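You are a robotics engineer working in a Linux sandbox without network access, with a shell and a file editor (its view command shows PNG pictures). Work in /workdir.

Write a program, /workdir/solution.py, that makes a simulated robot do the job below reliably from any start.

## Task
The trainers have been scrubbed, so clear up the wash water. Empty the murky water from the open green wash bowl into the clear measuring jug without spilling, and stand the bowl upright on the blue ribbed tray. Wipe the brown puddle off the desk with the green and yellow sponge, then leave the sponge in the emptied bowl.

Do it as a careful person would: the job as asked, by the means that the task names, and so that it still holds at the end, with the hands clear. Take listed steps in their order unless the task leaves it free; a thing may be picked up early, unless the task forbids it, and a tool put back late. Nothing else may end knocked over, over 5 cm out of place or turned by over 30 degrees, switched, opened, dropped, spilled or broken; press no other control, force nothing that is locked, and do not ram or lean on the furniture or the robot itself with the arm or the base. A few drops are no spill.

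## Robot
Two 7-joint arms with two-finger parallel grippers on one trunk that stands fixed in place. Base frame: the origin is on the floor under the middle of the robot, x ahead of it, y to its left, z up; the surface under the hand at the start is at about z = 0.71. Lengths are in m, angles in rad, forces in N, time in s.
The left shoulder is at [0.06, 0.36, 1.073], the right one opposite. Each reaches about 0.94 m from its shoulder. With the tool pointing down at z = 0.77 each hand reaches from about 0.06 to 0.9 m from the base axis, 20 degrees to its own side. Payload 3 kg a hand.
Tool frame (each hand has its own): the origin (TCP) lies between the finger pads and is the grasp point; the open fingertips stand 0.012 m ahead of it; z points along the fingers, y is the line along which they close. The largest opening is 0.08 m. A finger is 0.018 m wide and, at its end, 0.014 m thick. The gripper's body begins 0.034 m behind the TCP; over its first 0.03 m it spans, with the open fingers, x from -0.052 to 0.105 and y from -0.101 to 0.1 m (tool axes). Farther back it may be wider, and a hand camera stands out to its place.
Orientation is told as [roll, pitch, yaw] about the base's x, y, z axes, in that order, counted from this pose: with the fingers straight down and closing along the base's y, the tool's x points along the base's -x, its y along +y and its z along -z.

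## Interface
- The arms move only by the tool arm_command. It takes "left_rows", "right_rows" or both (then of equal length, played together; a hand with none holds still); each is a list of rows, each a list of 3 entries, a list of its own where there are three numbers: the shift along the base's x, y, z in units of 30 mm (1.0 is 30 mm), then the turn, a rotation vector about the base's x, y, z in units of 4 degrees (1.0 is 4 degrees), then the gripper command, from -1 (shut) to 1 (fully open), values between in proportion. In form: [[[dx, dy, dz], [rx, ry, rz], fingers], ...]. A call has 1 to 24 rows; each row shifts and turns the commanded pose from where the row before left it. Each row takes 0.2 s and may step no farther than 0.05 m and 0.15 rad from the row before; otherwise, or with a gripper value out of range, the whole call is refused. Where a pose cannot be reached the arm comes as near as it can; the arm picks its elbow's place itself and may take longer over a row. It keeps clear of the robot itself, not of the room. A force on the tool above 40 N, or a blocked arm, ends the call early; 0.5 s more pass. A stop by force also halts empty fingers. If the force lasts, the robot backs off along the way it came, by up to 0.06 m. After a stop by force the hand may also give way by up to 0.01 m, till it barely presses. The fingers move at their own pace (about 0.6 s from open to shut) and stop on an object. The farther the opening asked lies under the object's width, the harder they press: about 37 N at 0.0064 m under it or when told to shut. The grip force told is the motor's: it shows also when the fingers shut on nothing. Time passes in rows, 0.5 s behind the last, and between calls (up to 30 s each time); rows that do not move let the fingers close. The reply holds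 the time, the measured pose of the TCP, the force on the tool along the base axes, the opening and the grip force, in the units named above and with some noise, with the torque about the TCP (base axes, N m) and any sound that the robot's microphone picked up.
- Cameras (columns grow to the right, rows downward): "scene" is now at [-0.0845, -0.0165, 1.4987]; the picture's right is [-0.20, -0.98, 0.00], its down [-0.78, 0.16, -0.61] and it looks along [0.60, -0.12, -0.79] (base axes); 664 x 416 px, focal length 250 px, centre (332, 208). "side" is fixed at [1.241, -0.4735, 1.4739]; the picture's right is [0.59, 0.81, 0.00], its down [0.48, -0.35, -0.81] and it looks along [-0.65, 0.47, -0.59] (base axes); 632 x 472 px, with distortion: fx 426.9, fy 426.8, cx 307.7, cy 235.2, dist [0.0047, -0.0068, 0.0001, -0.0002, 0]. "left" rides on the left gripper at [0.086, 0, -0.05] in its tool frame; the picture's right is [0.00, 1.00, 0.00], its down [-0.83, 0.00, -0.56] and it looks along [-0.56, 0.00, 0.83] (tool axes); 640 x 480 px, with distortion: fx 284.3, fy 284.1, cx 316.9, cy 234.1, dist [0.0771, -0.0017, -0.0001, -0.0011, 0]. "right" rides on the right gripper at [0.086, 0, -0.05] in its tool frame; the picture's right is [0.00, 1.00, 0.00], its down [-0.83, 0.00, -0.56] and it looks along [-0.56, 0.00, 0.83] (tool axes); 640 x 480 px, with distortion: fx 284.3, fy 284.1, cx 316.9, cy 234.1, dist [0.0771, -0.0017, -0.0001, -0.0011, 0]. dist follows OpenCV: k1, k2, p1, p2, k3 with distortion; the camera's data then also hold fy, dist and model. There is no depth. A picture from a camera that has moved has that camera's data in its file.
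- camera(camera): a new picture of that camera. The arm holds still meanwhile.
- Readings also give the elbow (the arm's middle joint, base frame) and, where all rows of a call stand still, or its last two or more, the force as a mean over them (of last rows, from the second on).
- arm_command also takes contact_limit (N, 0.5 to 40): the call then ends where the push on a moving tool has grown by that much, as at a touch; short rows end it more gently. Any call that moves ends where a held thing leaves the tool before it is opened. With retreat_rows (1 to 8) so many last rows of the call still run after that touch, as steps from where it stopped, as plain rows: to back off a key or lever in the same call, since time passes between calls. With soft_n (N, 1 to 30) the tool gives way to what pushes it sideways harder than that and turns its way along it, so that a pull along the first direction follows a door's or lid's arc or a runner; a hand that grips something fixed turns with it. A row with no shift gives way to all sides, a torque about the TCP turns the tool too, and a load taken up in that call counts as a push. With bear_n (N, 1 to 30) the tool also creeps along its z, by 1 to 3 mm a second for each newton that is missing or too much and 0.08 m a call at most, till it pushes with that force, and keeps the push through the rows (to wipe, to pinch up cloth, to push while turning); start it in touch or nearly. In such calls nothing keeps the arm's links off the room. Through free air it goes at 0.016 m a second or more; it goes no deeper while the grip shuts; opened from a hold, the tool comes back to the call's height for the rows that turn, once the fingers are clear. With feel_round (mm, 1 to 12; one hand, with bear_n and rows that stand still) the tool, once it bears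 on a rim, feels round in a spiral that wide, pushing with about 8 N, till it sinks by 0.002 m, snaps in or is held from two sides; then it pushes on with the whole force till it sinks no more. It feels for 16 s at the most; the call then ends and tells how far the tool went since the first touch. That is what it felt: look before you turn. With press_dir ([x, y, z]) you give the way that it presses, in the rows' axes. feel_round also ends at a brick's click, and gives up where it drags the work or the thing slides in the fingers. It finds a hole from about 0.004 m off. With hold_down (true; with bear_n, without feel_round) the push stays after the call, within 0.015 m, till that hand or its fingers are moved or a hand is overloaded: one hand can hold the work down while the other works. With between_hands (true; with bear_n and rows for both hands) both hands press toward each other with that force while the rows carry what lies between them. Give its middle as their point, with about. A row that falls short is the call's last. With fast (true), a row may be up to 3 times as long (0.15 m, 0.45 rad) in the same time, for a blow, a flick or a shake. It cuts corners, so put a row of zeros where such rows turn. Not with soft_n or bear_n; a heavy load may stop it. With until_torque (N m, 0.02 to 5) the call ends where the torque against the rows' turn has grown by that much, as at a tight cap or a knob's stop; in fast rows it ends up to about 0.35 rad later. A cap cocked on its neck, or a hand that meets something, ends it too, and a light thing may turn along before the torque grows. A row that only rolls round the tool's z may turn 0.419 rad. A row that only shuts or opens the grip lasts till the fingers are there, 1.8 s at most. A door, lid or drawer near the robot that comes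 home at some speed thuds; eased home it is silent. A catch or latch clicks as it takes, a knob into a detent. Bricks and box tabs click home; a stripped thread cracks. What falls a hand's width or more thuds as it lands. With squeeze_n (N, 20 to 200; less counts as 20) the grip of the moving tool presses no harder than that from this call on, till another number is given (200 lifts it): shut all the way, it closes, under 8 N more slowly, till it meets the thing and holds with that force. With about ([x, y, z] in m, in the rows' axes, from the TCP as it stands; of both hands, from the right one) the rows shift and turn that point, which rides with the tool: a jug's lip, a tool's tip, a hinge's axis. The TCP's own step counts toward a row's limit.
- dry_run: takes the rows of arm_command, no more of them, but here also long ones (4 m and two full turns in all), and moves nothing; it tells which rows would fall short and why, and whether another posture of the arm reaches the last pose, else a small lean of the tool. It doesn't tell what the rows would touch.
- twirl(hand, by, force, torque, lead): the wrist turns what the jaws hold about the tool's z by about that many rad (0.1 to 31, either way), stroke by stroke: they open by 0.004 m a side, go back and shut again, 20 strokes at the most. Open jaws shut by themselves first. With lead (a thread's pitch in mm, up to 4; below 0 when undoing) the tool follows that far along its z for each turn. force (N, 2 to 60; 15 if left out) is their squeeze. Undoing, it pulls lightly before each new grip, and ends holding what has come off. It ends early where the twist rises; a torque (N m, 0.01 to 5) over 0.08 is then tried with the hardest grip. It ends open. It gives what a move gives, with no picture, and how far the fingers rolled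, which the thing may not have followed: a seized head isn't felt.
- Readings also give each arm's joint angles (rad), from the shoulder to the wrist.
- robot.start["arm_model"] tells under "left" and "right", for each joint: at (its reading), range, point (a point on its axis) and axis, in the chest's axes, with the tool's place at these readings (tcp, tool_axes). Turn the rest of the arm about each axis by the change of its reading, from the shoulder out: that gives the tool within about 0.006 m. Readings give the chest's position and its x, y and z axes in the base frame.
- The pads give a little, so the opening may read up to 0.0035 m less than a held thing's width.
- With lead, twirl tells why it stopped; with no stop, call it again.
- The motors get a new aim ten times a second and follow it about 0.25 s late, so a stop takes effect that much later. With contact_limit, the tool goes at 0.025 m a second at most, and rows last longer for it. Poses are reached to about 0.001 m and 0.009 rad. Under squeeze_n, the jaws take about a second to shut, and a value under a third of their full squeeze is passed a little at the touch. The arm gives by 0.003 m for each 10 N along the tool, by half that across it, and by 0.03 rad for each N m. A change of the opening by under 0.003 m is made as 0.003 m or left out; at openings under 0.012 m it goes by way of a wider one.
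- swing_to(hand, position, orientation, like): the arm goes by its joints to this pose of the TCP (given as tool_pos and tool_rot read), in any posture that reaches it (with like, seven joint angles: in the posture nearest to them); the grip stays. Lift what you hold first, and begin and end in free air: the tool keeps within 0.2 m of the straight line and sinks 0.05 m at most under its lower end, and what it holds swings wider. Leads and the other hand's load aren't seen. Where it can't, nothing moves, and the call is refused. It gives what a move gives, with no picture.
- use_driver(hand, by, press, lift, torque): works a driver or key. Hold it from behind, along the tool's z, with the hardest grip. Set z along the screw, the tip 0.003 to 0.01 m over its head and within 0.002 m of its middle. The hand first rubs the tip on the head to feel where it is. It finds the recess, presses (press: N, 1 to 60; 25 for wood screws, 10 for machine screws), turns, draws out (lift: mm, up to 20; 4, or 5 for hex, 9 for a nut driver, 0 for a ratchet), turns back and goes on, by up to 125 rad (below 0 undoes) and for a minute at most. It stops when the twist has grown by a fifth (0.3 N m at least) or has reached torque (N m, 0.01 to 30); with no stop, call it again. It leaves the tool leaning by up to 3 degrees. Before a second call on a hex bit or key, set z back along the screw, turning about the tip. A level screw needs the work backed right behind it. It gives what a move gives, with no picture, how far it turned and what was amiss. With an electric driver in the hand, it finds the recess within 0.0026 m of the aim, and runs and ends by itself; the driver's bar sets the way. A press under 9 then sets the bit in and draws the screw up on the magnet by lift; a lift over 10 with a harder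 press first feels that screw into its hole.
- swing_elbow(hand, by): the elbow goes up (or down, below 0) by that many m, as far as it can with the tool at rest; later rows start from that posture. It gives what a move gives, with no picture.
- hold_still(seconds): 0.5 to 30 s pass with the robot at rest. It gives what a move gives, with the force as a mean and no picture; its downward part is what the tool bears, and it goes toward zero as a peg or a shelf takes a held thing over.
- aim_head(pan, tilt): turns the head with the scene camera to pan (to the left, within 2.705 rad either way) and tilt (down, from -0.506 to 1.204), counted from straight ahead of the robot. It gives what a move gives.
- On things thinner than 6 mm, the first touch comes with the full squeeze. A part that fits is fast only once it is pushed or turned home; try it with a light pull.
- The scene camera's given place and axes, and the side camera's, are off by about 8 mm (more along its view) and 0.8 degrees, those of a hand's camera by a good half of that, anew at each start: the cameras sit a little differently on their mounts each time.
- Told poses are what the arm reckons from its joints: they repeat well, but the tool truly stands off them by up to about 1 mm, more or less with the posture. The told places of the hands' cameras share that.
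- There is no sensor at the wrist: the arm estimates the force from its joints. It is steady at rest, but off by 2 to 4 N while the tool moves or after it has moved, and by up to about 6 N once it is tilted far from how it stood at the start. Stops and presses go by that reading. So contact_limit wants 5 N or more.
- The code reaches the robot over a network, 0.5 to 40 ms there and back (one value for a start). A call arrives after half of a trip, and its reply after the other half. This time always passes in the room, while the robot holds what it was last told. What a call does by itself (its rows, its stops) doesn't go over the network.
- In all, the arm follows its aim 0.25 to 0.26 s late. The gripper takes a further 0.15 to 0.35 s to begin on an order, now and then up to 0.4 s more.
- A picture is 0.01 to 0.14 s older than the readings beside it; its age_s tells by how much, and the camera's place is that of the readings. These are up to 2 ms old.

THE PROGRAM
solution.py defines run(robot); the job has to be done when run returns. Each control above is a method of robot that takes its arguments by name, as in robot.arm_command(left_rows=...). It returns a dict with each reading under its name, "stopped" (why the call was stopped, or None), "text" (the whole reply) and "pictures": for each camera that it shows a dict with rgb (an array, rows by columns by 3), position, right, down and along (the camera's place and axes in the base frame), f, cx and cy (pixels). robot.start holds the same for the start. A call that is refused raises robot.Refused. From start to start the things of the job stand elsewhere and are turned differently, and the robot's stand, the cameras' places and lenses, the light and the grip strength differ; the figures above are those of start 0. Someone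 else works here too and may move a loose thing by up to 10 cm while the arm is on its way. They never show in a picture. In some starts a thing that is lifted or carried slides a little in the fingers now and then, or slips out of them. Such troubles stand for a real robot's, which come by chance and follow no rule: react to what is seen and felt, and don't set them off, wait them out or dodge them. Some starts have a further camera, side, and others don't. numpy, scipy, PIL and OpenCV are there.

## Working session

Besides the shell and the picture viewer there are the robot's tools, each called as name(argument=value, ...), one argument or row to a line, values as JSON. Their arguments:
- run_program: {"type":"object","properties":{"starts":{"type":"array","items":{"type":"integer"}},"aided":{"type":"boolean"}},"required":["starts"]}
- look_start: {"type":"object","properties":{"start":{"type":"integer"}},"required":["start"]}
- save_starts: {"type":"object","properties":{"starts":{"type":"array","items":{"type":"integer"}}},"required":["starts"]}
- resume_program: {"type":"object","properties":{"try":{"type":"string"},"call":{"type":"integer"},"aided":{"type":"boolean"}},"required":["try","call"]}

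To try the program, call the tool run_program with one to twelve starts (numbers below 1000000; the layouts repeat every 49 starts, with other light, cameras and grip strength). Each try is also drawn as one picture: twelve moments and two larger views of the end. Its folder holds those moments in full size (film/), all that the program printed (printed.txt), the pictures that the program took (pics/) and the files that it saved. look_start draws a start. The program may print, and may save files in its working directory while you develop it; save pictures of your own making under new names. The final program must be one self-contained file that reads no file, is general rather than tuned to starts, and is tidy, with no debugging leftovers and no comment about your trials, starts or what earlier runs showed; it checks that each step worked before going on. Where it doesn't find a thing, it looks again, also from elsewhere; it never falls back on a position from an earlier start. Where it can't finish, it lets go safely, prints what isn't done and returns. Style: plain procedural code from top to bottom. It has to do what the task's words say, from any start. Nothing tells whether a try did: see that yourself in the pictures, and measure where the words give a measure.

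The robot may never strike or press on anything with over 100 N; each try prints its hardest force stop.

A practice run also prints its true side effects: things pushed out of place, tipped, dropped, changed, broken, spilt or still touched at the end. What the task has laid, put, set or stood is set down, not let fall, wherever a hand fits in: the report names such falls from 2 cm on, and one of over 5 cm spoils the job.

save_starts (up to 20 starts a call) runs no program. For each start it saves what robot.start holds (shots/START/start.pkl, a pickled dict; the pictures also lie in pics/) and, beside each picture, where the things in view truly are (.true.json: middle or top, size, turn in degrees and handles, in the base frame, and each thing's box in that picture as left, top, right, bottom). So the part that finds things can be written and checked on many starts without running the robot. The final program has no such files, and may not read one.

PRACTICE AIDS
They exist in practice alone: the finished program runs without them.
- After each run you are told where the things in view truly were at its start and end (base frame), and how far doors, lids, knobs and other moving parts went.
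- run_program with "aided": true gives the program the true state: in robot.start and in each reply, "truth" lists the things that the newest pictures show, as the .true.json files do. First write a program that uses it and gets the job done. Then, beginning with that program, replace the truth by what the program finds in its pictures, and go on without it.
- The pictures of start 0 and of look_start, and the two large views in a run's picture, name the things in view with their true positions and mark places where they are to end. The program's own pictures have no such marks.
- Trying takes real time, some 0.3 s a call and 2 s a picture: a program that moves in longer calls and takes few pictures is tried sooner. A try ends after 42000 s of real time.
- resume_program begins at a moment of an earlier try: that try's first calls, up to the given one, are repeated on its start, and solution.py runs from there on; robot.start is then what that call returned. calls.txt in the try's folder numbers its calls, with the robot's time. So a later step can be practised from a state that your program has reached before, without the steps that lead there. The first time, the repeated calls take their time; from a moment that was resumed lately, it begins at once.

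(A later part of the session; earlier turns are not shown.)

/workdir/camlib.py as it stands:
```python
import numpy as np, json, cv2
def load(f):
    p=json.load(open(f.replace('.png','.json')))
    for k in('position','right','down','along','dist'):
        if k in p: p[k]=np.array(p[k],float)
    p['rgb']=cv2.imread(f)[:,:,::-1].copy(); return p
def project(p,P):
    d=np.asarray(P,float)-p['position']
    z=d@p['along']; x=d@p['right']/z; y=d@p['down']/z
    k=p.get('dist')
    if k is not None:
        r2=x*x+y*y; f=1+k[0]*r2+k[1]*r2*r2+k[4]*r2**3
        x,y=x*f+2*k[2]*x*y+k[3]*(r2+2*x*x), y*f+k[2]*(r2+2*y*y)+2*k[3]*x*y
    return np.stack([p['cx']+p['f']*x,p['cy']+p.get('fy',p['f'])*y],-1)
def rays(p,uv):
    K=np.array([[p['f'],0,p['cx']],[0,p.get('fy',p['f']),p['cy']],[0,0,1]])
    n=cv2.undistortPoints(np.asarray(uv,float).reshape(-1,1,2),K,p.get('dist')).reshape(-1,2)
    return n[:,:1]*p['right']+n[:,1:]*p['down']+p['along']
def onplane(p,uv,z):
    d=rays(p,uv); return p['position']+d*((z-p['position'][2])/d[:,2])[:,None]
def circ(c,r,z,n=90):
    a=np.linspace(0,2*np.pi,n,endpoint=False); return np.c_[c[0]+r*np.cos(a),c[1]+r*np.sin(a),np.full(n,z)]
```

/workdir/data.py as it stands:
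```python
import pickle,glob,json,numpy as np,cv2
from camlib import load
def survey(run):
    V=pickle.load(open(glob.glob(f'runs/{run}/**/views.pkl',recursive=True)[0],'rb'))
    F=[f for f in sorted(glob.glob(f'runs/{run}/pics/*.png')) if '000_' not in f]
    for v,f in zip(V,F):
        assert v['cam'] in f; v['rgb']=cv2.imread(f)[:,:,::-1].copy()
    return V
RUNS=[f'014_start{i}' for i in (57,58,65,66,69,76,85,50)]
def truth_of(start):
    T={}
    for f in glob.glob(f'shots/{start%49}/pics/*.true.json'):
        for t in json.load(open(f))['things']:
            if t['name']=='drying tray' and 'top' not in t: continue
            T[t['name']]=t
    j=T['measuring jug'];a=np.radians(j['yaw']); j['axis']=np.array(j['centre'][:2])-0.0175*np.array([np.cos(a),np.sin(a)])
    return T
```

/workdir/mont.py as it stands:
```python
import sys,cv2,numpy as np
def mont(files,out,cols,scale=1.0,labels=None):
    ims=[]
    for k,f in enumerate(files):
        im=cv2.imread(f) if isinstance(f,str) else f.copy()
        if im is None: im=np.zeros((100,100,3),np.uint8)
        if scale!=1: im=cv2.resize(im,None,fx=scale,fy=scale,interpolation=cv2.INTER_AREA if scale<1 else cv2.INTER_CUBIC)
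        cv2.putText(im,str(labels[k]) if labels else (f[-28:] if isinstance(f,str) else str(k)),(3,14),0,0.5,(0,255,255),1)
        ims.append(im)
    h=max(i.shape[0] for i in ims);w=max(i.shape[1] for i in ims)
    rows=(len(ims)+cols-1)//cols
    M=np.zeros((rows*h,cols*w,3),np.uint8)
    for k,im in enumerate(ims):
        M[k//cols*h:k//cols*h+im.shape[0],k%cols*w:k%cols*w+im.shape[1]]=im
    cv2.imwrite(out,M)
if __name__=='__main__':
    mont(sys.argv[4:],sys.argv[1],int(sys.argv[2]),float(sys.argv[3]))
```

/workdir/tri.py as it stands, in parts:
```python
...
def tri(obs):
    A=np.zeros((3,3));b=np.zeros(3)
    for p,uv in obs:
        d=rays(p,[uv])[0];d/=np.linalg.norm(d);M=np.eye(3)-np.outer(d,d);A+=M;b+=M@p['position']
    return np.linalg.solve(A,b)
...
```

View /workdir/v/a.png

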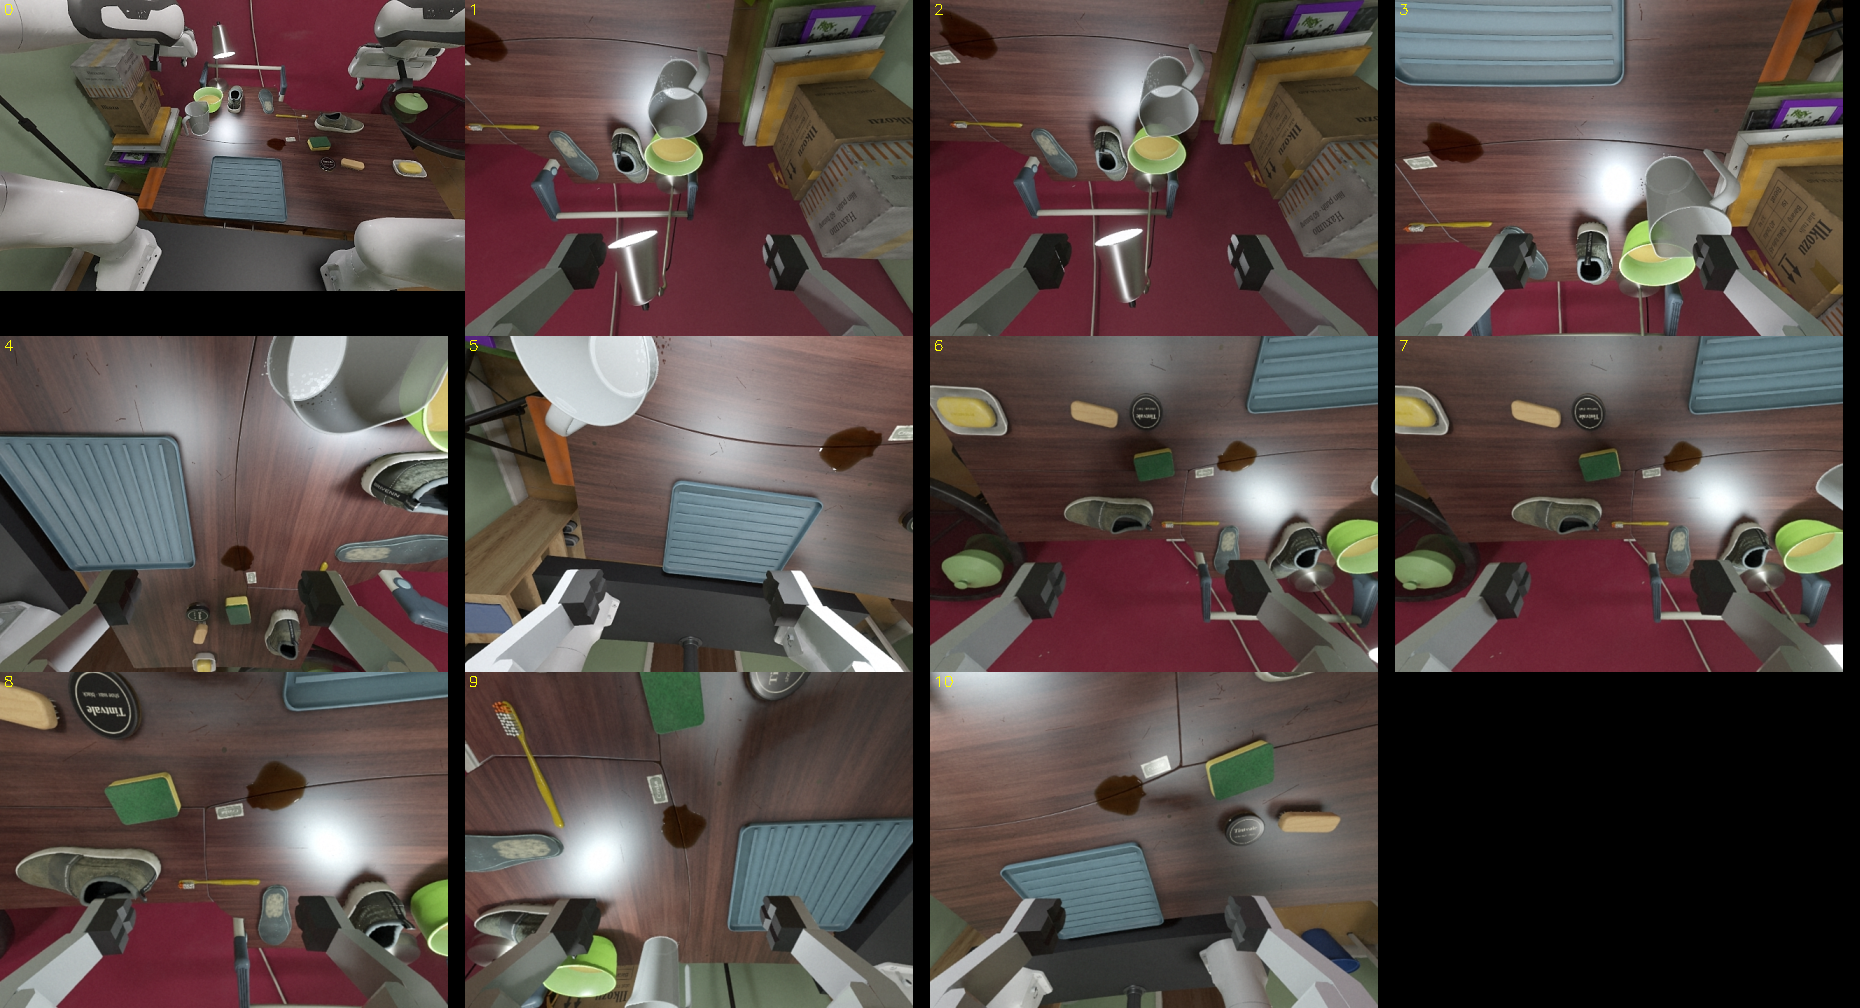

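```bash
cd /workdir; mkdir -p src; cat > src/00_head.py <<'E'
"""Pour the wash bowl into the jug, stand it on the tray, wipe up the puddle, put the sponge in the bowl."""
import cv2
import numpy as np
from scipy import ndimage
from scipy.optimize import least_squares
from scipy.spatial.transform import Rotation

DESK = 0.71
DESK_AREA = (0.15, 1.15, -0.8, 0.6)             # x and y limits of the search for things

BOWL_RADIUS, BOWL_HEIGHT, BOWL_FLARE = 0.0825, 0.089, 13.0
BOWL_WALL = np.array([[0.0825, 0.0], [0.0805, 0.004], [0.074, 0.035],      # radius, depth under the rim
                      [0.069, 0.058], [0.063, 0.075], [0.052, 0.089]])
JUG_RADIUS, JUG_FOOT, JUG_HEIGHT, JUG_HANDLE = 0.0575, 0.049, 0.145, 0.107
TRAY_SIZE, TRAY_FLOOR, TRAY_EDGE = (0.30, 0.33), 0.007, 0.018
SPONGE_SIZE = (0.09, 0.06, 0.032)

UP = np.array([0.0, 0.0, 1.0])
FINGERS_DOWN = np.diag([-1.0, 1.0, -1.0])


class GiveUp(Exception):
    """A step cannot be done."""


def turn(axis, degrees):
    return Rotation.from_euler(axis, degrees, degrees=True).as_matrix()


def heading(degrees):
    angle = np.radians(degrees)
    return np.stack([np.cos(angle), np.sin(angle), 0 * angle], -1)


def at_height(xy, z):
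    return np.array([xy[0], xy[1], z])


def apart(a, b):
    return float(np.hypot(a[0] - b[0], a[1] - b[1]))


E
cat > src/10_camera.py <<'E'
# ---------------------------------------------------------------- camera geometry

def make_view(picture, hand_camera, error=np.zeros(6)):
    """A picture with its camera's pose, corrected by the mount's error (shift, turn; camera axes)."""
    axes = np.column_stack([picture["right"], picture["down"], picture["along"]])
    axes = Rotation.from_matrix(axes).as_matrix()
    lens = np.array([[picture["f"], 0, picture["cx"]],
                     [0, picture.get("fy", picture["f"]), picture["cy"]], [0, 0, 1.0]])
    view = {"rgb": np.ascontiguousarray(picture["rgb"], np.uint8), "lens": lens,
            "dist": np.array(picture.get("dist", np.zeros(5)), float),
            "position": np.array(picture["position"], float), "axes": axes}
    view["clear"] = np.full(view["rgb"].shape[:2], 255, np.uint8)
    if hand_camera:
        for side in (-1, 1):
            cv2.fillConvexPoly(view["clear"], finger_outline(lens, side), 0)
    return corrected(view, error)


def corrected(view, error):
    return dict(view, position=view["position"] + view["axes"] @ error[:3],
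                axes=view["axes"] @ Rotation.from_rotvec(error[3:]).as_matrix())


def finger_outline(lens, side):
    """Where an open finger shows in its hand's camera."""
    corners = np.array([[x, side * y, z] for x in (-0.017, 0.017)
                        for y, z in ((0.033, 0.019), (0.060, 0.019), (0.040, -0.045), (0.078, -0.045))])
    seen = (corners - [0.086, 0, -0.05]) @ np.array([[0, -0.83, -0.56], [1, 0, 0], [0, -0.56, 0.83]])
    pixels = (seen / seen[:, 2:]) @ lens.T
    return cv2.convexHull(pixels[:, :2].astype(np.int32))


def project(view, points):
    """Pixels of base-frame points; far off the picture for those that the camera doesn't face."""
    seen = (np.asarray(points, float) - view["position"]) @ view["axes"]
    depth = np.maximum(seen[..., 2], 1e-6)
    x, y = np.clip(seen[..., 0] / depth, -3, 3), np.clip(seen[..., 1] / depth, -3, 3)
    k1, k2, p1, p2, k3 = view["dist"]
    r2 = np.minimum(x * x + y * y, 4.0)
    scale = 1 + r2 * (k1 + r2 * (k2 + r2 * k3))
    u = x * scale + 2 * p1 * x * y + p2 * (r2 + 2 * x * x)
    v = y * scale + 2 * p2 * x * y + p1 * (r2 + 2 * y * y)
    pixels = np.stack([u, v], -1) * np.diag(view["lens"])[:2] + view["lens"][:2, 2]
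    return np.where(seen[..., 2:] > 0.01, pixels, -1e4)


def grid(area, step):
    """The x and y of a map's cells; rows run along x and columns along y."""
    return np.stack(np.meshgrid(np.arange(area[0], area[1], step), np.arange(area[2], area[3], step),
                                indexing="ij"), -1)


def around(xy, reach):
    return xy[0] - reach, xy[0] + reach, xy[1] - reach, xy[1] + reach


def overhead(view, cells, z):
    """The picture laid onto the level plane at z, and which of the cells it shows."""
    pixels = project(view, np.dstack([cells, np.full(cells.shape[:2], z)])).astype(np.float32)
    rgb = cv2.remap(view["rgb"], pixels, None, cv2.INTER_LINEAR, borderMode=cv2.BORDER_REPLICATE)
    return rgb.astype(np.float32), cv2.remap(view["clear"], pixels, None, cv2.INTER_LINEAR) > 250


def blur(image, sigma):
    return cv2.GaussianBlur(np.asarray(image, np.float32), (0, 0), sigma)


def disc(radius):
    return cv2.getStructuringElement(cv2.MORPH_ELLIPSE, (2 * radius + 1, 2 * radius + 1))


def shrink(mask, radius):
    return cv2.erode(mask.astype(np.uint8), disc(radius)) > 0


def grow(mask, radius):
    return cv2.dilate(mask.astype(np.uint8), disc(radius)) > 0


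def tints(rgb):
    """Redness (red over green) and blueness (blue over green), which don't change with brightness."""
    level = np.log(np.asarray(rgb, np.float32) + 6)
    return level[..., 0] - level[..., 1], level[..., 2] - level[..., 1]


def peak_offset(before, at, after):
    return 0.5 * (before - after) / min(before - 2 * at + after, -1e-9)


def shared_marks(first, second, cells):
    """Marks on the desk that two views both show: where each view puts them."""
    maps, usable = [], True
    for view in (first, second):
        rgb, shown = overhead(view, cells, DESK)
        grey = np.log(rgb.mean(2) + 10)
        maps.append(blur(grey, 1.0) - blur(grey, 5))
        usable = usable & shrink(shown, 22) & shrink(tints(blur(rgb, 3))[0] > -0.05, 8)
    patch, reach = 14, 12
    usable[:patch + reach] = usable[-patch - reach:] = False
    usable[:, :patch + reach] = usable[:, -patch - reach:] = False
    corners = cv2.goodFeaturesToTrack(maps[0], 200, 0.002, 10, mask=usable.astype(np.uint8), blockSize=9)
    step, pairs = cells[1, 0, 0] - cells[0, 0, 0], []
    for j, i in ([] if corners is None else corners[:, 0].astype(int)):
        wide = patch + reach
        match = cv2.matchTemplate(maps[1][i - wide:i + wide + 1, j - wide:j + wide + 1],
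                                  maps[0][i - patch:i + patch + 1, j - patch:j + patch + 1], cv2.TM_CCOEFF_NORMED)
        a, b = np.unravel_index(match.argmax(), match.shape)
        if match[a, b] > 0.6 and 0 < a < 2 * reach and 0 < b < 2 * reach:
            shift = np.array([a + peak_offset(*match[a - 1:a + 2, b]), b + peak_offset(*match[a, b - 1:b + 2])])
            pairs.append([cells[i, j], cells[i, j] + (shift - reach) * step])
    return np.reshape(pairs, (-1, 2, 2))


def mount_error(views, area):
    """How a hand's camera sits on its mount: the error that makes its views of the desk agree."""
    cells, sightings = grid(area, 0.0015), []
    for index, first in enumerate(views):
        for second in views[index + 1:]:
            marks = shared_marks(first, second, cells)
            marks = np.dstack([marks, np.full(marks.shape[:2], DESK)])
            sightings.append([(view, (marks[:, k] - view["position"]) @ view["axes"])
                              for k, view in enumerate((first, second))])

    def on_desk(view, rays, error):
        view = corrected(view, error)
        rays = rays @ view["axes"].T
        return view["position"][:2] + rays[:, :2] * (DESK - view["position"][2]) / rays[:, 2:]

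    def misfit(scaled):
        error = scaled * spread
        gaps = np.concatenate([on_desk(*a, error) - on_desk(*b, error) for a, b in sightings]) / 0.001
        size = np.maximum((gaps ** 2).sum(1, keepdims=True), 1e-9)
        return np.concatenate([(gaps * np.sqrt(tolerance ** 2 * np.log1p(size / tolerance ** 2) / size)).ravel(), scaled])

    spread, scaled = np.repeat([0.004, 0.008], 3), np.zeros(6)
    for tolerance in (5.0, 2.0, 1.0):
        scaled = least_squares(misfit, scaled).x
    return scaled * spread


def stereo_points(first, second):
    """Base-frame points from two views taken side by side."""
    if (second["position"] - first["position"]) @ first["axes"][:, 0] < 0:
        first, second = second, first
    base = np.linalg.norm(second["position"] - first["position"])
    right = (second["position"] - first["position"]) / base
    down = np.cross(first["axes"][:, 2], right)
    down /= np.linalg.norm(down)
    axes = np.column_stack([right, down, np.cross(right, down)])
    reach, (height, width) = 96, first["clear"].shape
    lens = first["lens"] + [[0, 0, reach], [0, 0, 0], [0, 0, 0]]
    greys, clear = [], []
    for view in (first, second):
        maps = cv2.initUndistortRectifyMap(view["lens"], view["dist"], axes.T @ view["axes"], lens,
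                                           (width + reach, height), cv2.CV_32FC1)
        grey = cv2.remap(blur(np.sqrt(view["rgb"].mean(2)) * 16, 0.8), *maps, cv2.INTER_LINEAR)
        greys.append(np.clip(grey, 0, 255).astype(np.uint8))
        clear.append(shrink(cv2.remap(view["clear"], *maps, cv2.INTER_LINEAR) > 250, 4))
    matcher = cv2.StereoSGBM_create(0, reach, 7, P1=300, P2=2400, disp12MaxDiff=1, uniquenessRatio=15,
                                    speckleWindowSize=120, speckleRange=1, mode=cv2.STEREO_SGBM_MODE_HH)
    disparity = matcher.compute(*greys) / 16.0
    edges = blur(np.abs(cv2.Sobel(greys[0], cv2.CV_32F, 1, 0)), 1.5)
    v, u = np.nonzero((disparity > 8) & clear[0] & (edges > 12))
    there = np.maximum(u - disparity[v, u], 0).astype(int)
    alike = clear[1][v, there] & (np.abs(greys[0][v, u] - greys[1][v, there].astype(float)) < 16)
    v, u = v[alike], u[alike]
    rays = np.column_stack([u, v, np.ones(len(u))]) @ np.linalg.inv(lens).T
    return first["position"] + (rays * (lens[0, 0] * base / disparity[v, u])[:, None]) @ axes.T


E
cat > t1.py <<'E'
from data import *
exec(open('src/00_head.py').read()+open('src/10_camera.py').read())
from mont import mont
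import time
np.set_printoptions(suppress=True,precision=2,linewidth=160)
ims=[]
for run in RUNS:
    V=survey(run); T=truth_of(int(run.split('start')[1])); pts=[]
    for h,area in(('left',(0.25,0.95,-0.3,0.45)),('right',(0.3,0.95,-0.6,0.15))):
        W=[make_view(v,True) for v in V if v['cam']==h]
        t=time.time(); e=mount_error(W[1:],area); e2=mount_error([W[0],W[2],W[3]],area)
        n=[len(shared_marks(W[a],W[b],grid(area,0.0015))) for a,b in((1,2),(2,3),(3,4),(2,4))]
        print(run,h,e[:3]*1000,np.degrees(e[3:]),'|',e2[:3]*1000,np.degrees(e2[3:]),n,round(time.time()-t,1))
        W=[corrected(w,e) for w in W]; P=stereo_points(W[0],W[1]); pts.append(P)
        d=P[(abs(P[:,2]-0.71)<0.03)&(P[:,0]<0.8)&(abs(P[:,1])<0.4)]; print('   desk z',np.percentile(d[:,2],[25,50,75])*1000)
        if run==RUNS[0]: cv2.imwrite(f'v/m{h}.png',(W[2]['rgb']*(0.5+W[2]['clear'][...,None]/510))[:,:,::-1])
    P=np.concatenate(pts); P=P[P[:,2]>0.725]; P=P[np.argsort(P[:,2])]
    im=np.zeros((400,560,3),np.uint8); i=((1.3-P[:,0])/0.003).astype(int); j=((0.9-P[:,1])/0.003).astype(int); ok=(i>=0)&(i<400)&(j>=0)&(j<560)
    im[i[ok],j[ok]]=cv2.applyColorMap(np.clip((P[ok,2]-0.71)/0.45*255,0,255).astype(np.uint8)[:,None],cv2.COLORMAP_JET)[:,0]
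    for c,r in((T['wash bowl']['centre'],0.0825),(T['measuring jug']['axis'],0.058)): cv2.circle(im,(int((0.9-c[1])/0.003),int((1.3-c[0])/0.003)),int(r/0.003),(255,255,255),1)
    ims.append(im)
ims.append(cv2.resize(cv2.imread('v/mleft.png'),(533,400)))
mont(ims,'v/a.png',3)
E
python3 t1.py
```

```text
014_start57 left [ 2.03 -2.21 -1.97] [ 0.05 -0.25 -0.3 ] | [ 2.42 -1.84 -1.35] [ 0.11 -0.29 -0.23] [121, 115, 168, 118] 1.8
   desk z [709.54 713.02 716.79]
014_start57 right [2.84 2.92 0.87] [-0.06  0.53  0.25] | [ 2.56  3.25 -0.82] [-0.06  0.53  0.38] [194, 141, 169, 71] 1.6
   desk z [702.76 708.85 718.91]
014_start58 left [-0.45 -3.29  5.7 ] [ 0.51 -0.81 -0.28] | [ 0.16 -2.98  5.53] [ 0.54 -0.91 -0.26] [115, 48, 81, 85] 1.4
   desk z [704.77 709.05 718.02]
014_start58 right [ 0.52  0.49 -6.97] [-0.12  0.38  0.07] | [ 0.46  1.72 -7.39] [0.02 0.32 0.25] [178, 95, 53, 102] 1.6
   desk z [713.78 717.44 725.91]
014_start65 left [-1.44  0.87 -7.33] [ 0.13 -0.2   0.1 ] | [-1.41  1.5  -7.27] [ 0.19 -0.14 -0.  ] [173, 130, 127, 145] 1.9
   desk z [702.68 706.25 711.09]
014_start65 right [ 1.16  2.18 -3.55] [ 0.36 -0.53  0.2 ] | [ 1.49  2.54 -4.25] [ 0.4  -0.61  0.4 ] [184, 117, 120, 77] 1.7
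   desk z [714.28 717.23 721.15]
014_start66 left [-2.49  0.11 -1.76] [ 0.29 -0.22 -0.27] | [-2.83  0.19 -2.83] [ 0.28 -0.18 -0.29] [110, 68, 103, 153] 1.6
   desk z [707.33 712.38 718.68]
014_start66 right [3.94 7.79 7.67] [ 0.2   0.02 -0.42] | [3.8  8.41 6.58] [ 0.24 -0.02 -0.23] [172, 133, 90, 31] 1.6
   desk z [711.7  719.29 731.34]
014_start69 left [ 0.04  1.79 13.29] [-0.15 -0.03  0.02] | [ 0.06  1.97 13.69] [-0.1  -0.05  0.06] [78, 102, 166, 91] 1.5
   desk z [709.77 713.55 717.54]
014_start69 right [ 4.82 -1.18  8.14] [-0.47  0.16  0.11] | [ 4.62 -0.96  7.78] [-0.45  0.17  0.15] [182, 150, 168, 114] 1.7
   desk z [712.75 717.94 724.56]
014_start76 left [-3.65  1.6   2.01] [-0.05  0.11  0.  ] | [-3.28  2.41  0.62] [-0.02  0.11 -0.09] [93, 82, 81, 68] 1.4
   desk z [697.35 707.74 715.54]
014_start76 right [ 2.14  1.87 -3.38] [-0.22  0.64 -0.41] | [ 2.54  4.46 -4.69] [ 0.11  0.55 -0.03] [185, 114, 60, 74] 1.5
   desk z [713.99 718.37 724.51]
014_start85 left [ 0.15 -1.97 -5.44] [ 0.41  0.39 -0.39] | [ 0.3  -1.05 -6.24] [ 0.52  0.46 -0.52] [150, 129, 153, 144] 1.7
   desk z [694.43 698.82 703.42]
014_start85 right [-3.12 -1.27 -0.14] [ 0.13  0.87 -0.29] | [-3.6   1.1  -1.82] [0.41 0.78 0.24] [181, 133, 89, 93] 1.7
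   desk z [712.37 721.29 728.73]
014_start50 left [ 4.19 -2.4  -5.39] [0.48 0.16 0.44] | [ 3.68 -1.81 -4.23] [0.6  0.24 0.46] [90, 60, 115, 33] 1.6
   desk z [706.38 713.19 723.97]
014_start50 right [-2.83 -0.08  4.27] [-0.42  0.06 -0.3 ] | [-3.18  1.35  3.99] [-0.25  0.08 -0.22] [183, 155, 166, 118] 1.7
   desk z [706.67 714.65 724.73][ WARN:0@2.582] global loadsave.cpp:1063 imwrite_ Unsupported depth image for selected encoder is fallbacked to CV_8U.
```

View /workdir/v/a.png

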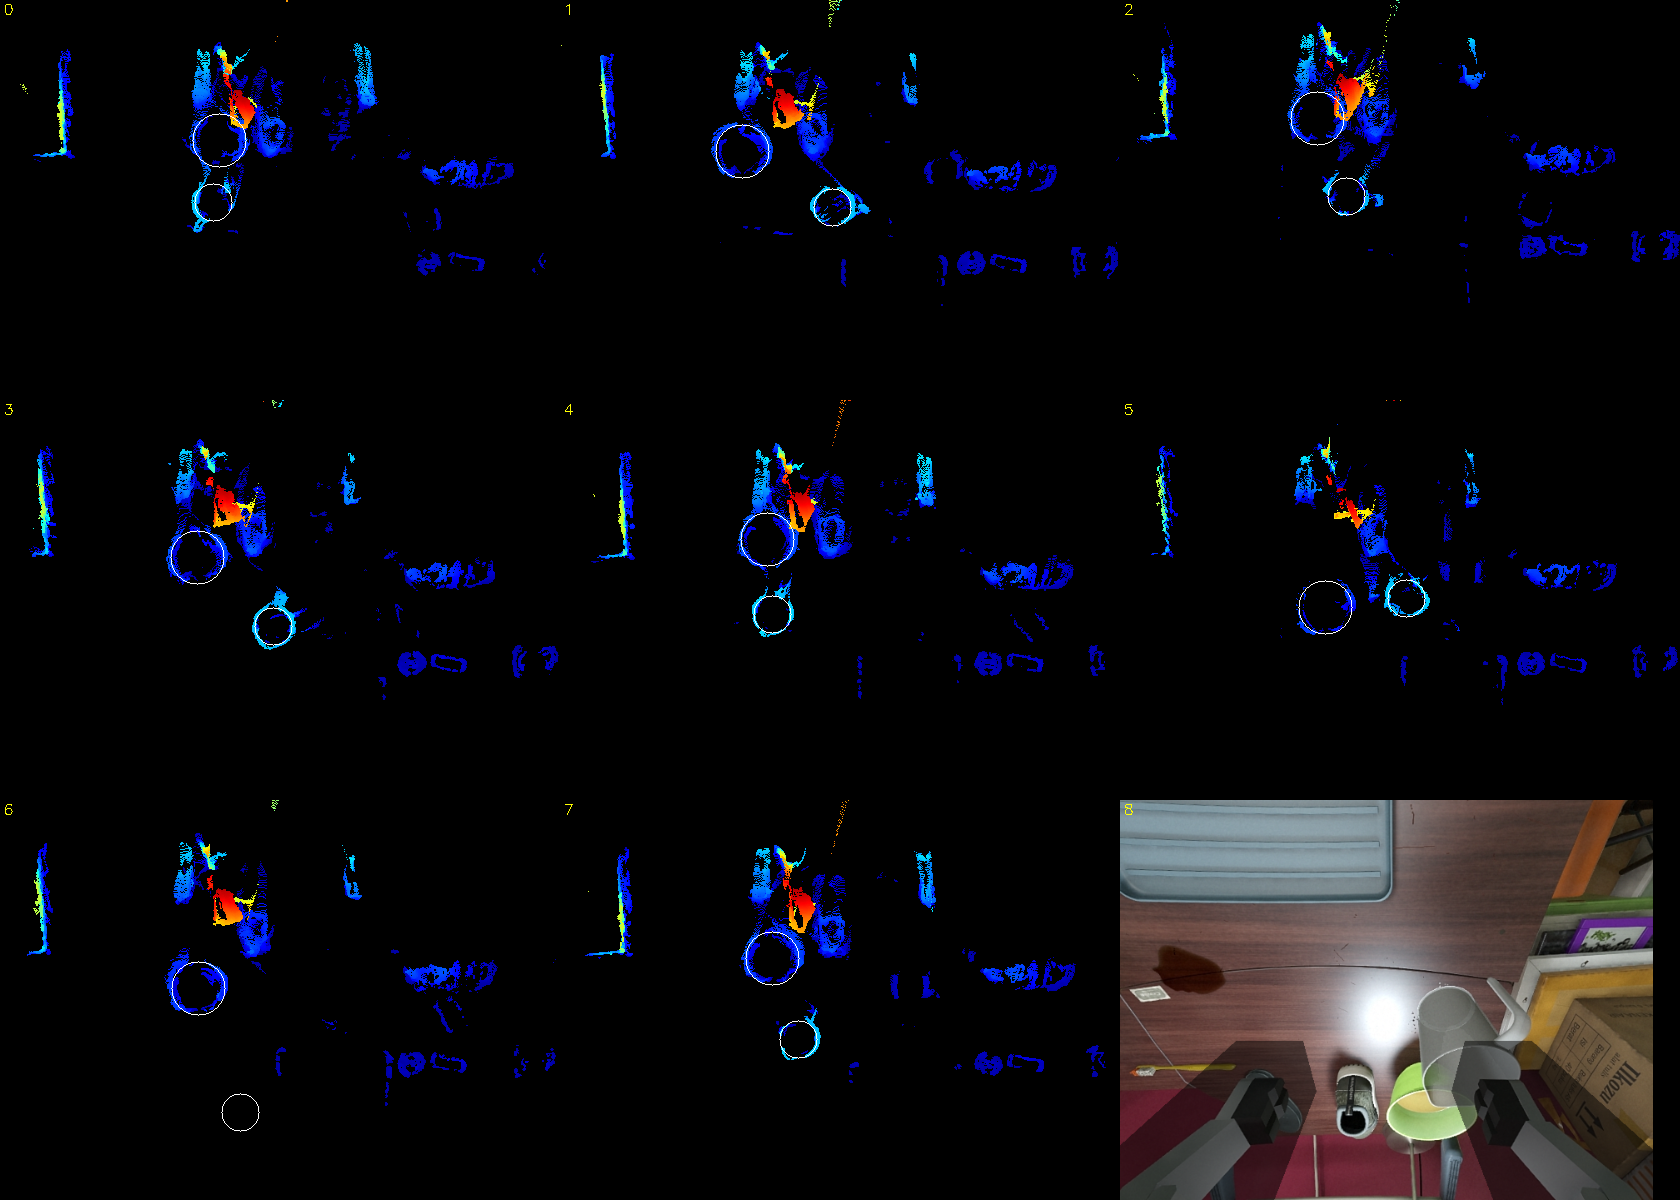

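```bash
cd /workdir
python3 - <<'E'
s=open('src/10_camera.py').read()
s=s.replace('def make_view(picture, hand_camera, error=np.zeros(6)):','def make_view(picture, opening=None, error=np.zeros(6)):')
s=s.replace('''    if hand_camera:
        for side in (-1, 1):
            cv2.fillConvexPoly(view["clear"], finger_outline(lens, side), 0)''','''    if opening is not None:
        for side in (-1, 1):
            cv2.fillConvexPoly(view["clear"], finger_outline(lens, side, opening), 0)''')
s=s.replace('''def finger_outline(lens, side):
    """Where an open finger shows in its hand's camera."""
    corners = np.array([[x, side * y, z] for x in (-0.017, 0.017)
                        for y, z in ((0.033, 0.019), (0.060, 0.019), (0.040, -0.045), (0.078, -0.045))])''','''def finger_outline(lens, side, opening):
    """Where a finger shows in its hand's camera."""
    corners = np.array([[x, side * (opening / 2 + y), z] for x in (-0.015, 0.014)
                        for y, z in ((-0.005, 0.017), (0.019, 0.017), (0.002, -0.045), (0.038, -0.045))])''')
open('src/10_camera.py','w').write(s)
E
sed -i 's/make_view(v,True)/make_view(v,0.08)/' t1.py
cat > t2a.py <<'E'
from data import *
exec(open('src/00_head.py').read()+open('src/10_camera.py').read())
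np.set_printoptions(suppress=True,precision=2,linewidth=160)
S={}
def add(k,view,P):
    uv=project(view,P); h,w=view['clear'].shape
    if (uv[:,0]<2).any() or (uv[:,1]<2).any() or (uv[:,0]>w-3).any() or (uv[:,1]>h-3).any(): return
    c=np.median(view['rgb'][uv[:,1].astype(int),uv[:,0].astype(int)],0); S.setdefault(k,[]).append([*tints(c),c.mean()])
from camlib import circ
for i in range(40):
    s=pickle.load(open(f'shots/{i}/start.pkl','rb')); T=truth_of(i)
    for c in('scene','left','right'):
        v=make_view(s['pictures'][c])
        add('tray',v,circ(T['drying tray']['top'],0.07,0.717)); add('sponge',v,circ(T['sponge']['centre'],0.015,0.742))
        if c!='right':
            add('jug',v,circ(T['measuring jug']['axis'],0.035,0.855)); add('bowlfar',v,circ(T['wash bowl']['centre'],0.068,0.799)[np.r_[0:10,80:90]])
            add('water',v,circ(T['wash bowl']['centre'],0.068,0.799)[40:50])
        add('wood',v,circ([0.57,-0.2],0.1,0.71))
for k,a in S.items(): print(k,len(a),'red',np.percentile(np.array(a)[:,0],[0,3,50,97,100]),'blue',np.percentile(np.array(a)[:,1],[0,3,50,97,100]),'lum',np.percentile(np.array(a)[:,2],[0,50,100]))
E
python3 t2a.py
```

```text
tray 40 red [-0.25 -0.24 -0.19 -0.14 -0.1 ] blue [0.   0.01 0.05 0.1  0.11] lum [ 87.67 106.75 139.  ]
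sponge 92 red [-0.62 -0.57 -0.43 -0.34 -0.29] blue [-0.5  -0.47 -0.36 -0.28 -0.24] lum [ 32.33  75.25 104.67]
jug 72 red [-0.1  -0.08 -0.03  0.05  0.07] blue [-0.13 -0.1  -0.05  0.    0.02] lum [ 81.5  114.92 163.5 ]
bowlfar 80 red [-0.36 -0.3  -0.22 -0.07  0.16] blue [-0.74 -0.66 -0.51 -0.32 -0.13] lum [ 67.17 123.75 200.67]
water 80 red [-0.31 -0.21  0.1   0.17  0.17] blue [-0.9  -0.81 -0.61 -0.51 -0.13] lum [ 90.67 133.75 169.5 ]
wood 60 red [-0.11  0.04  0.24  0.37  0.43] blue [-0.19 -0.15 -0.07  0.01  0.03] lum [43.5  62.25 92.  ]
```

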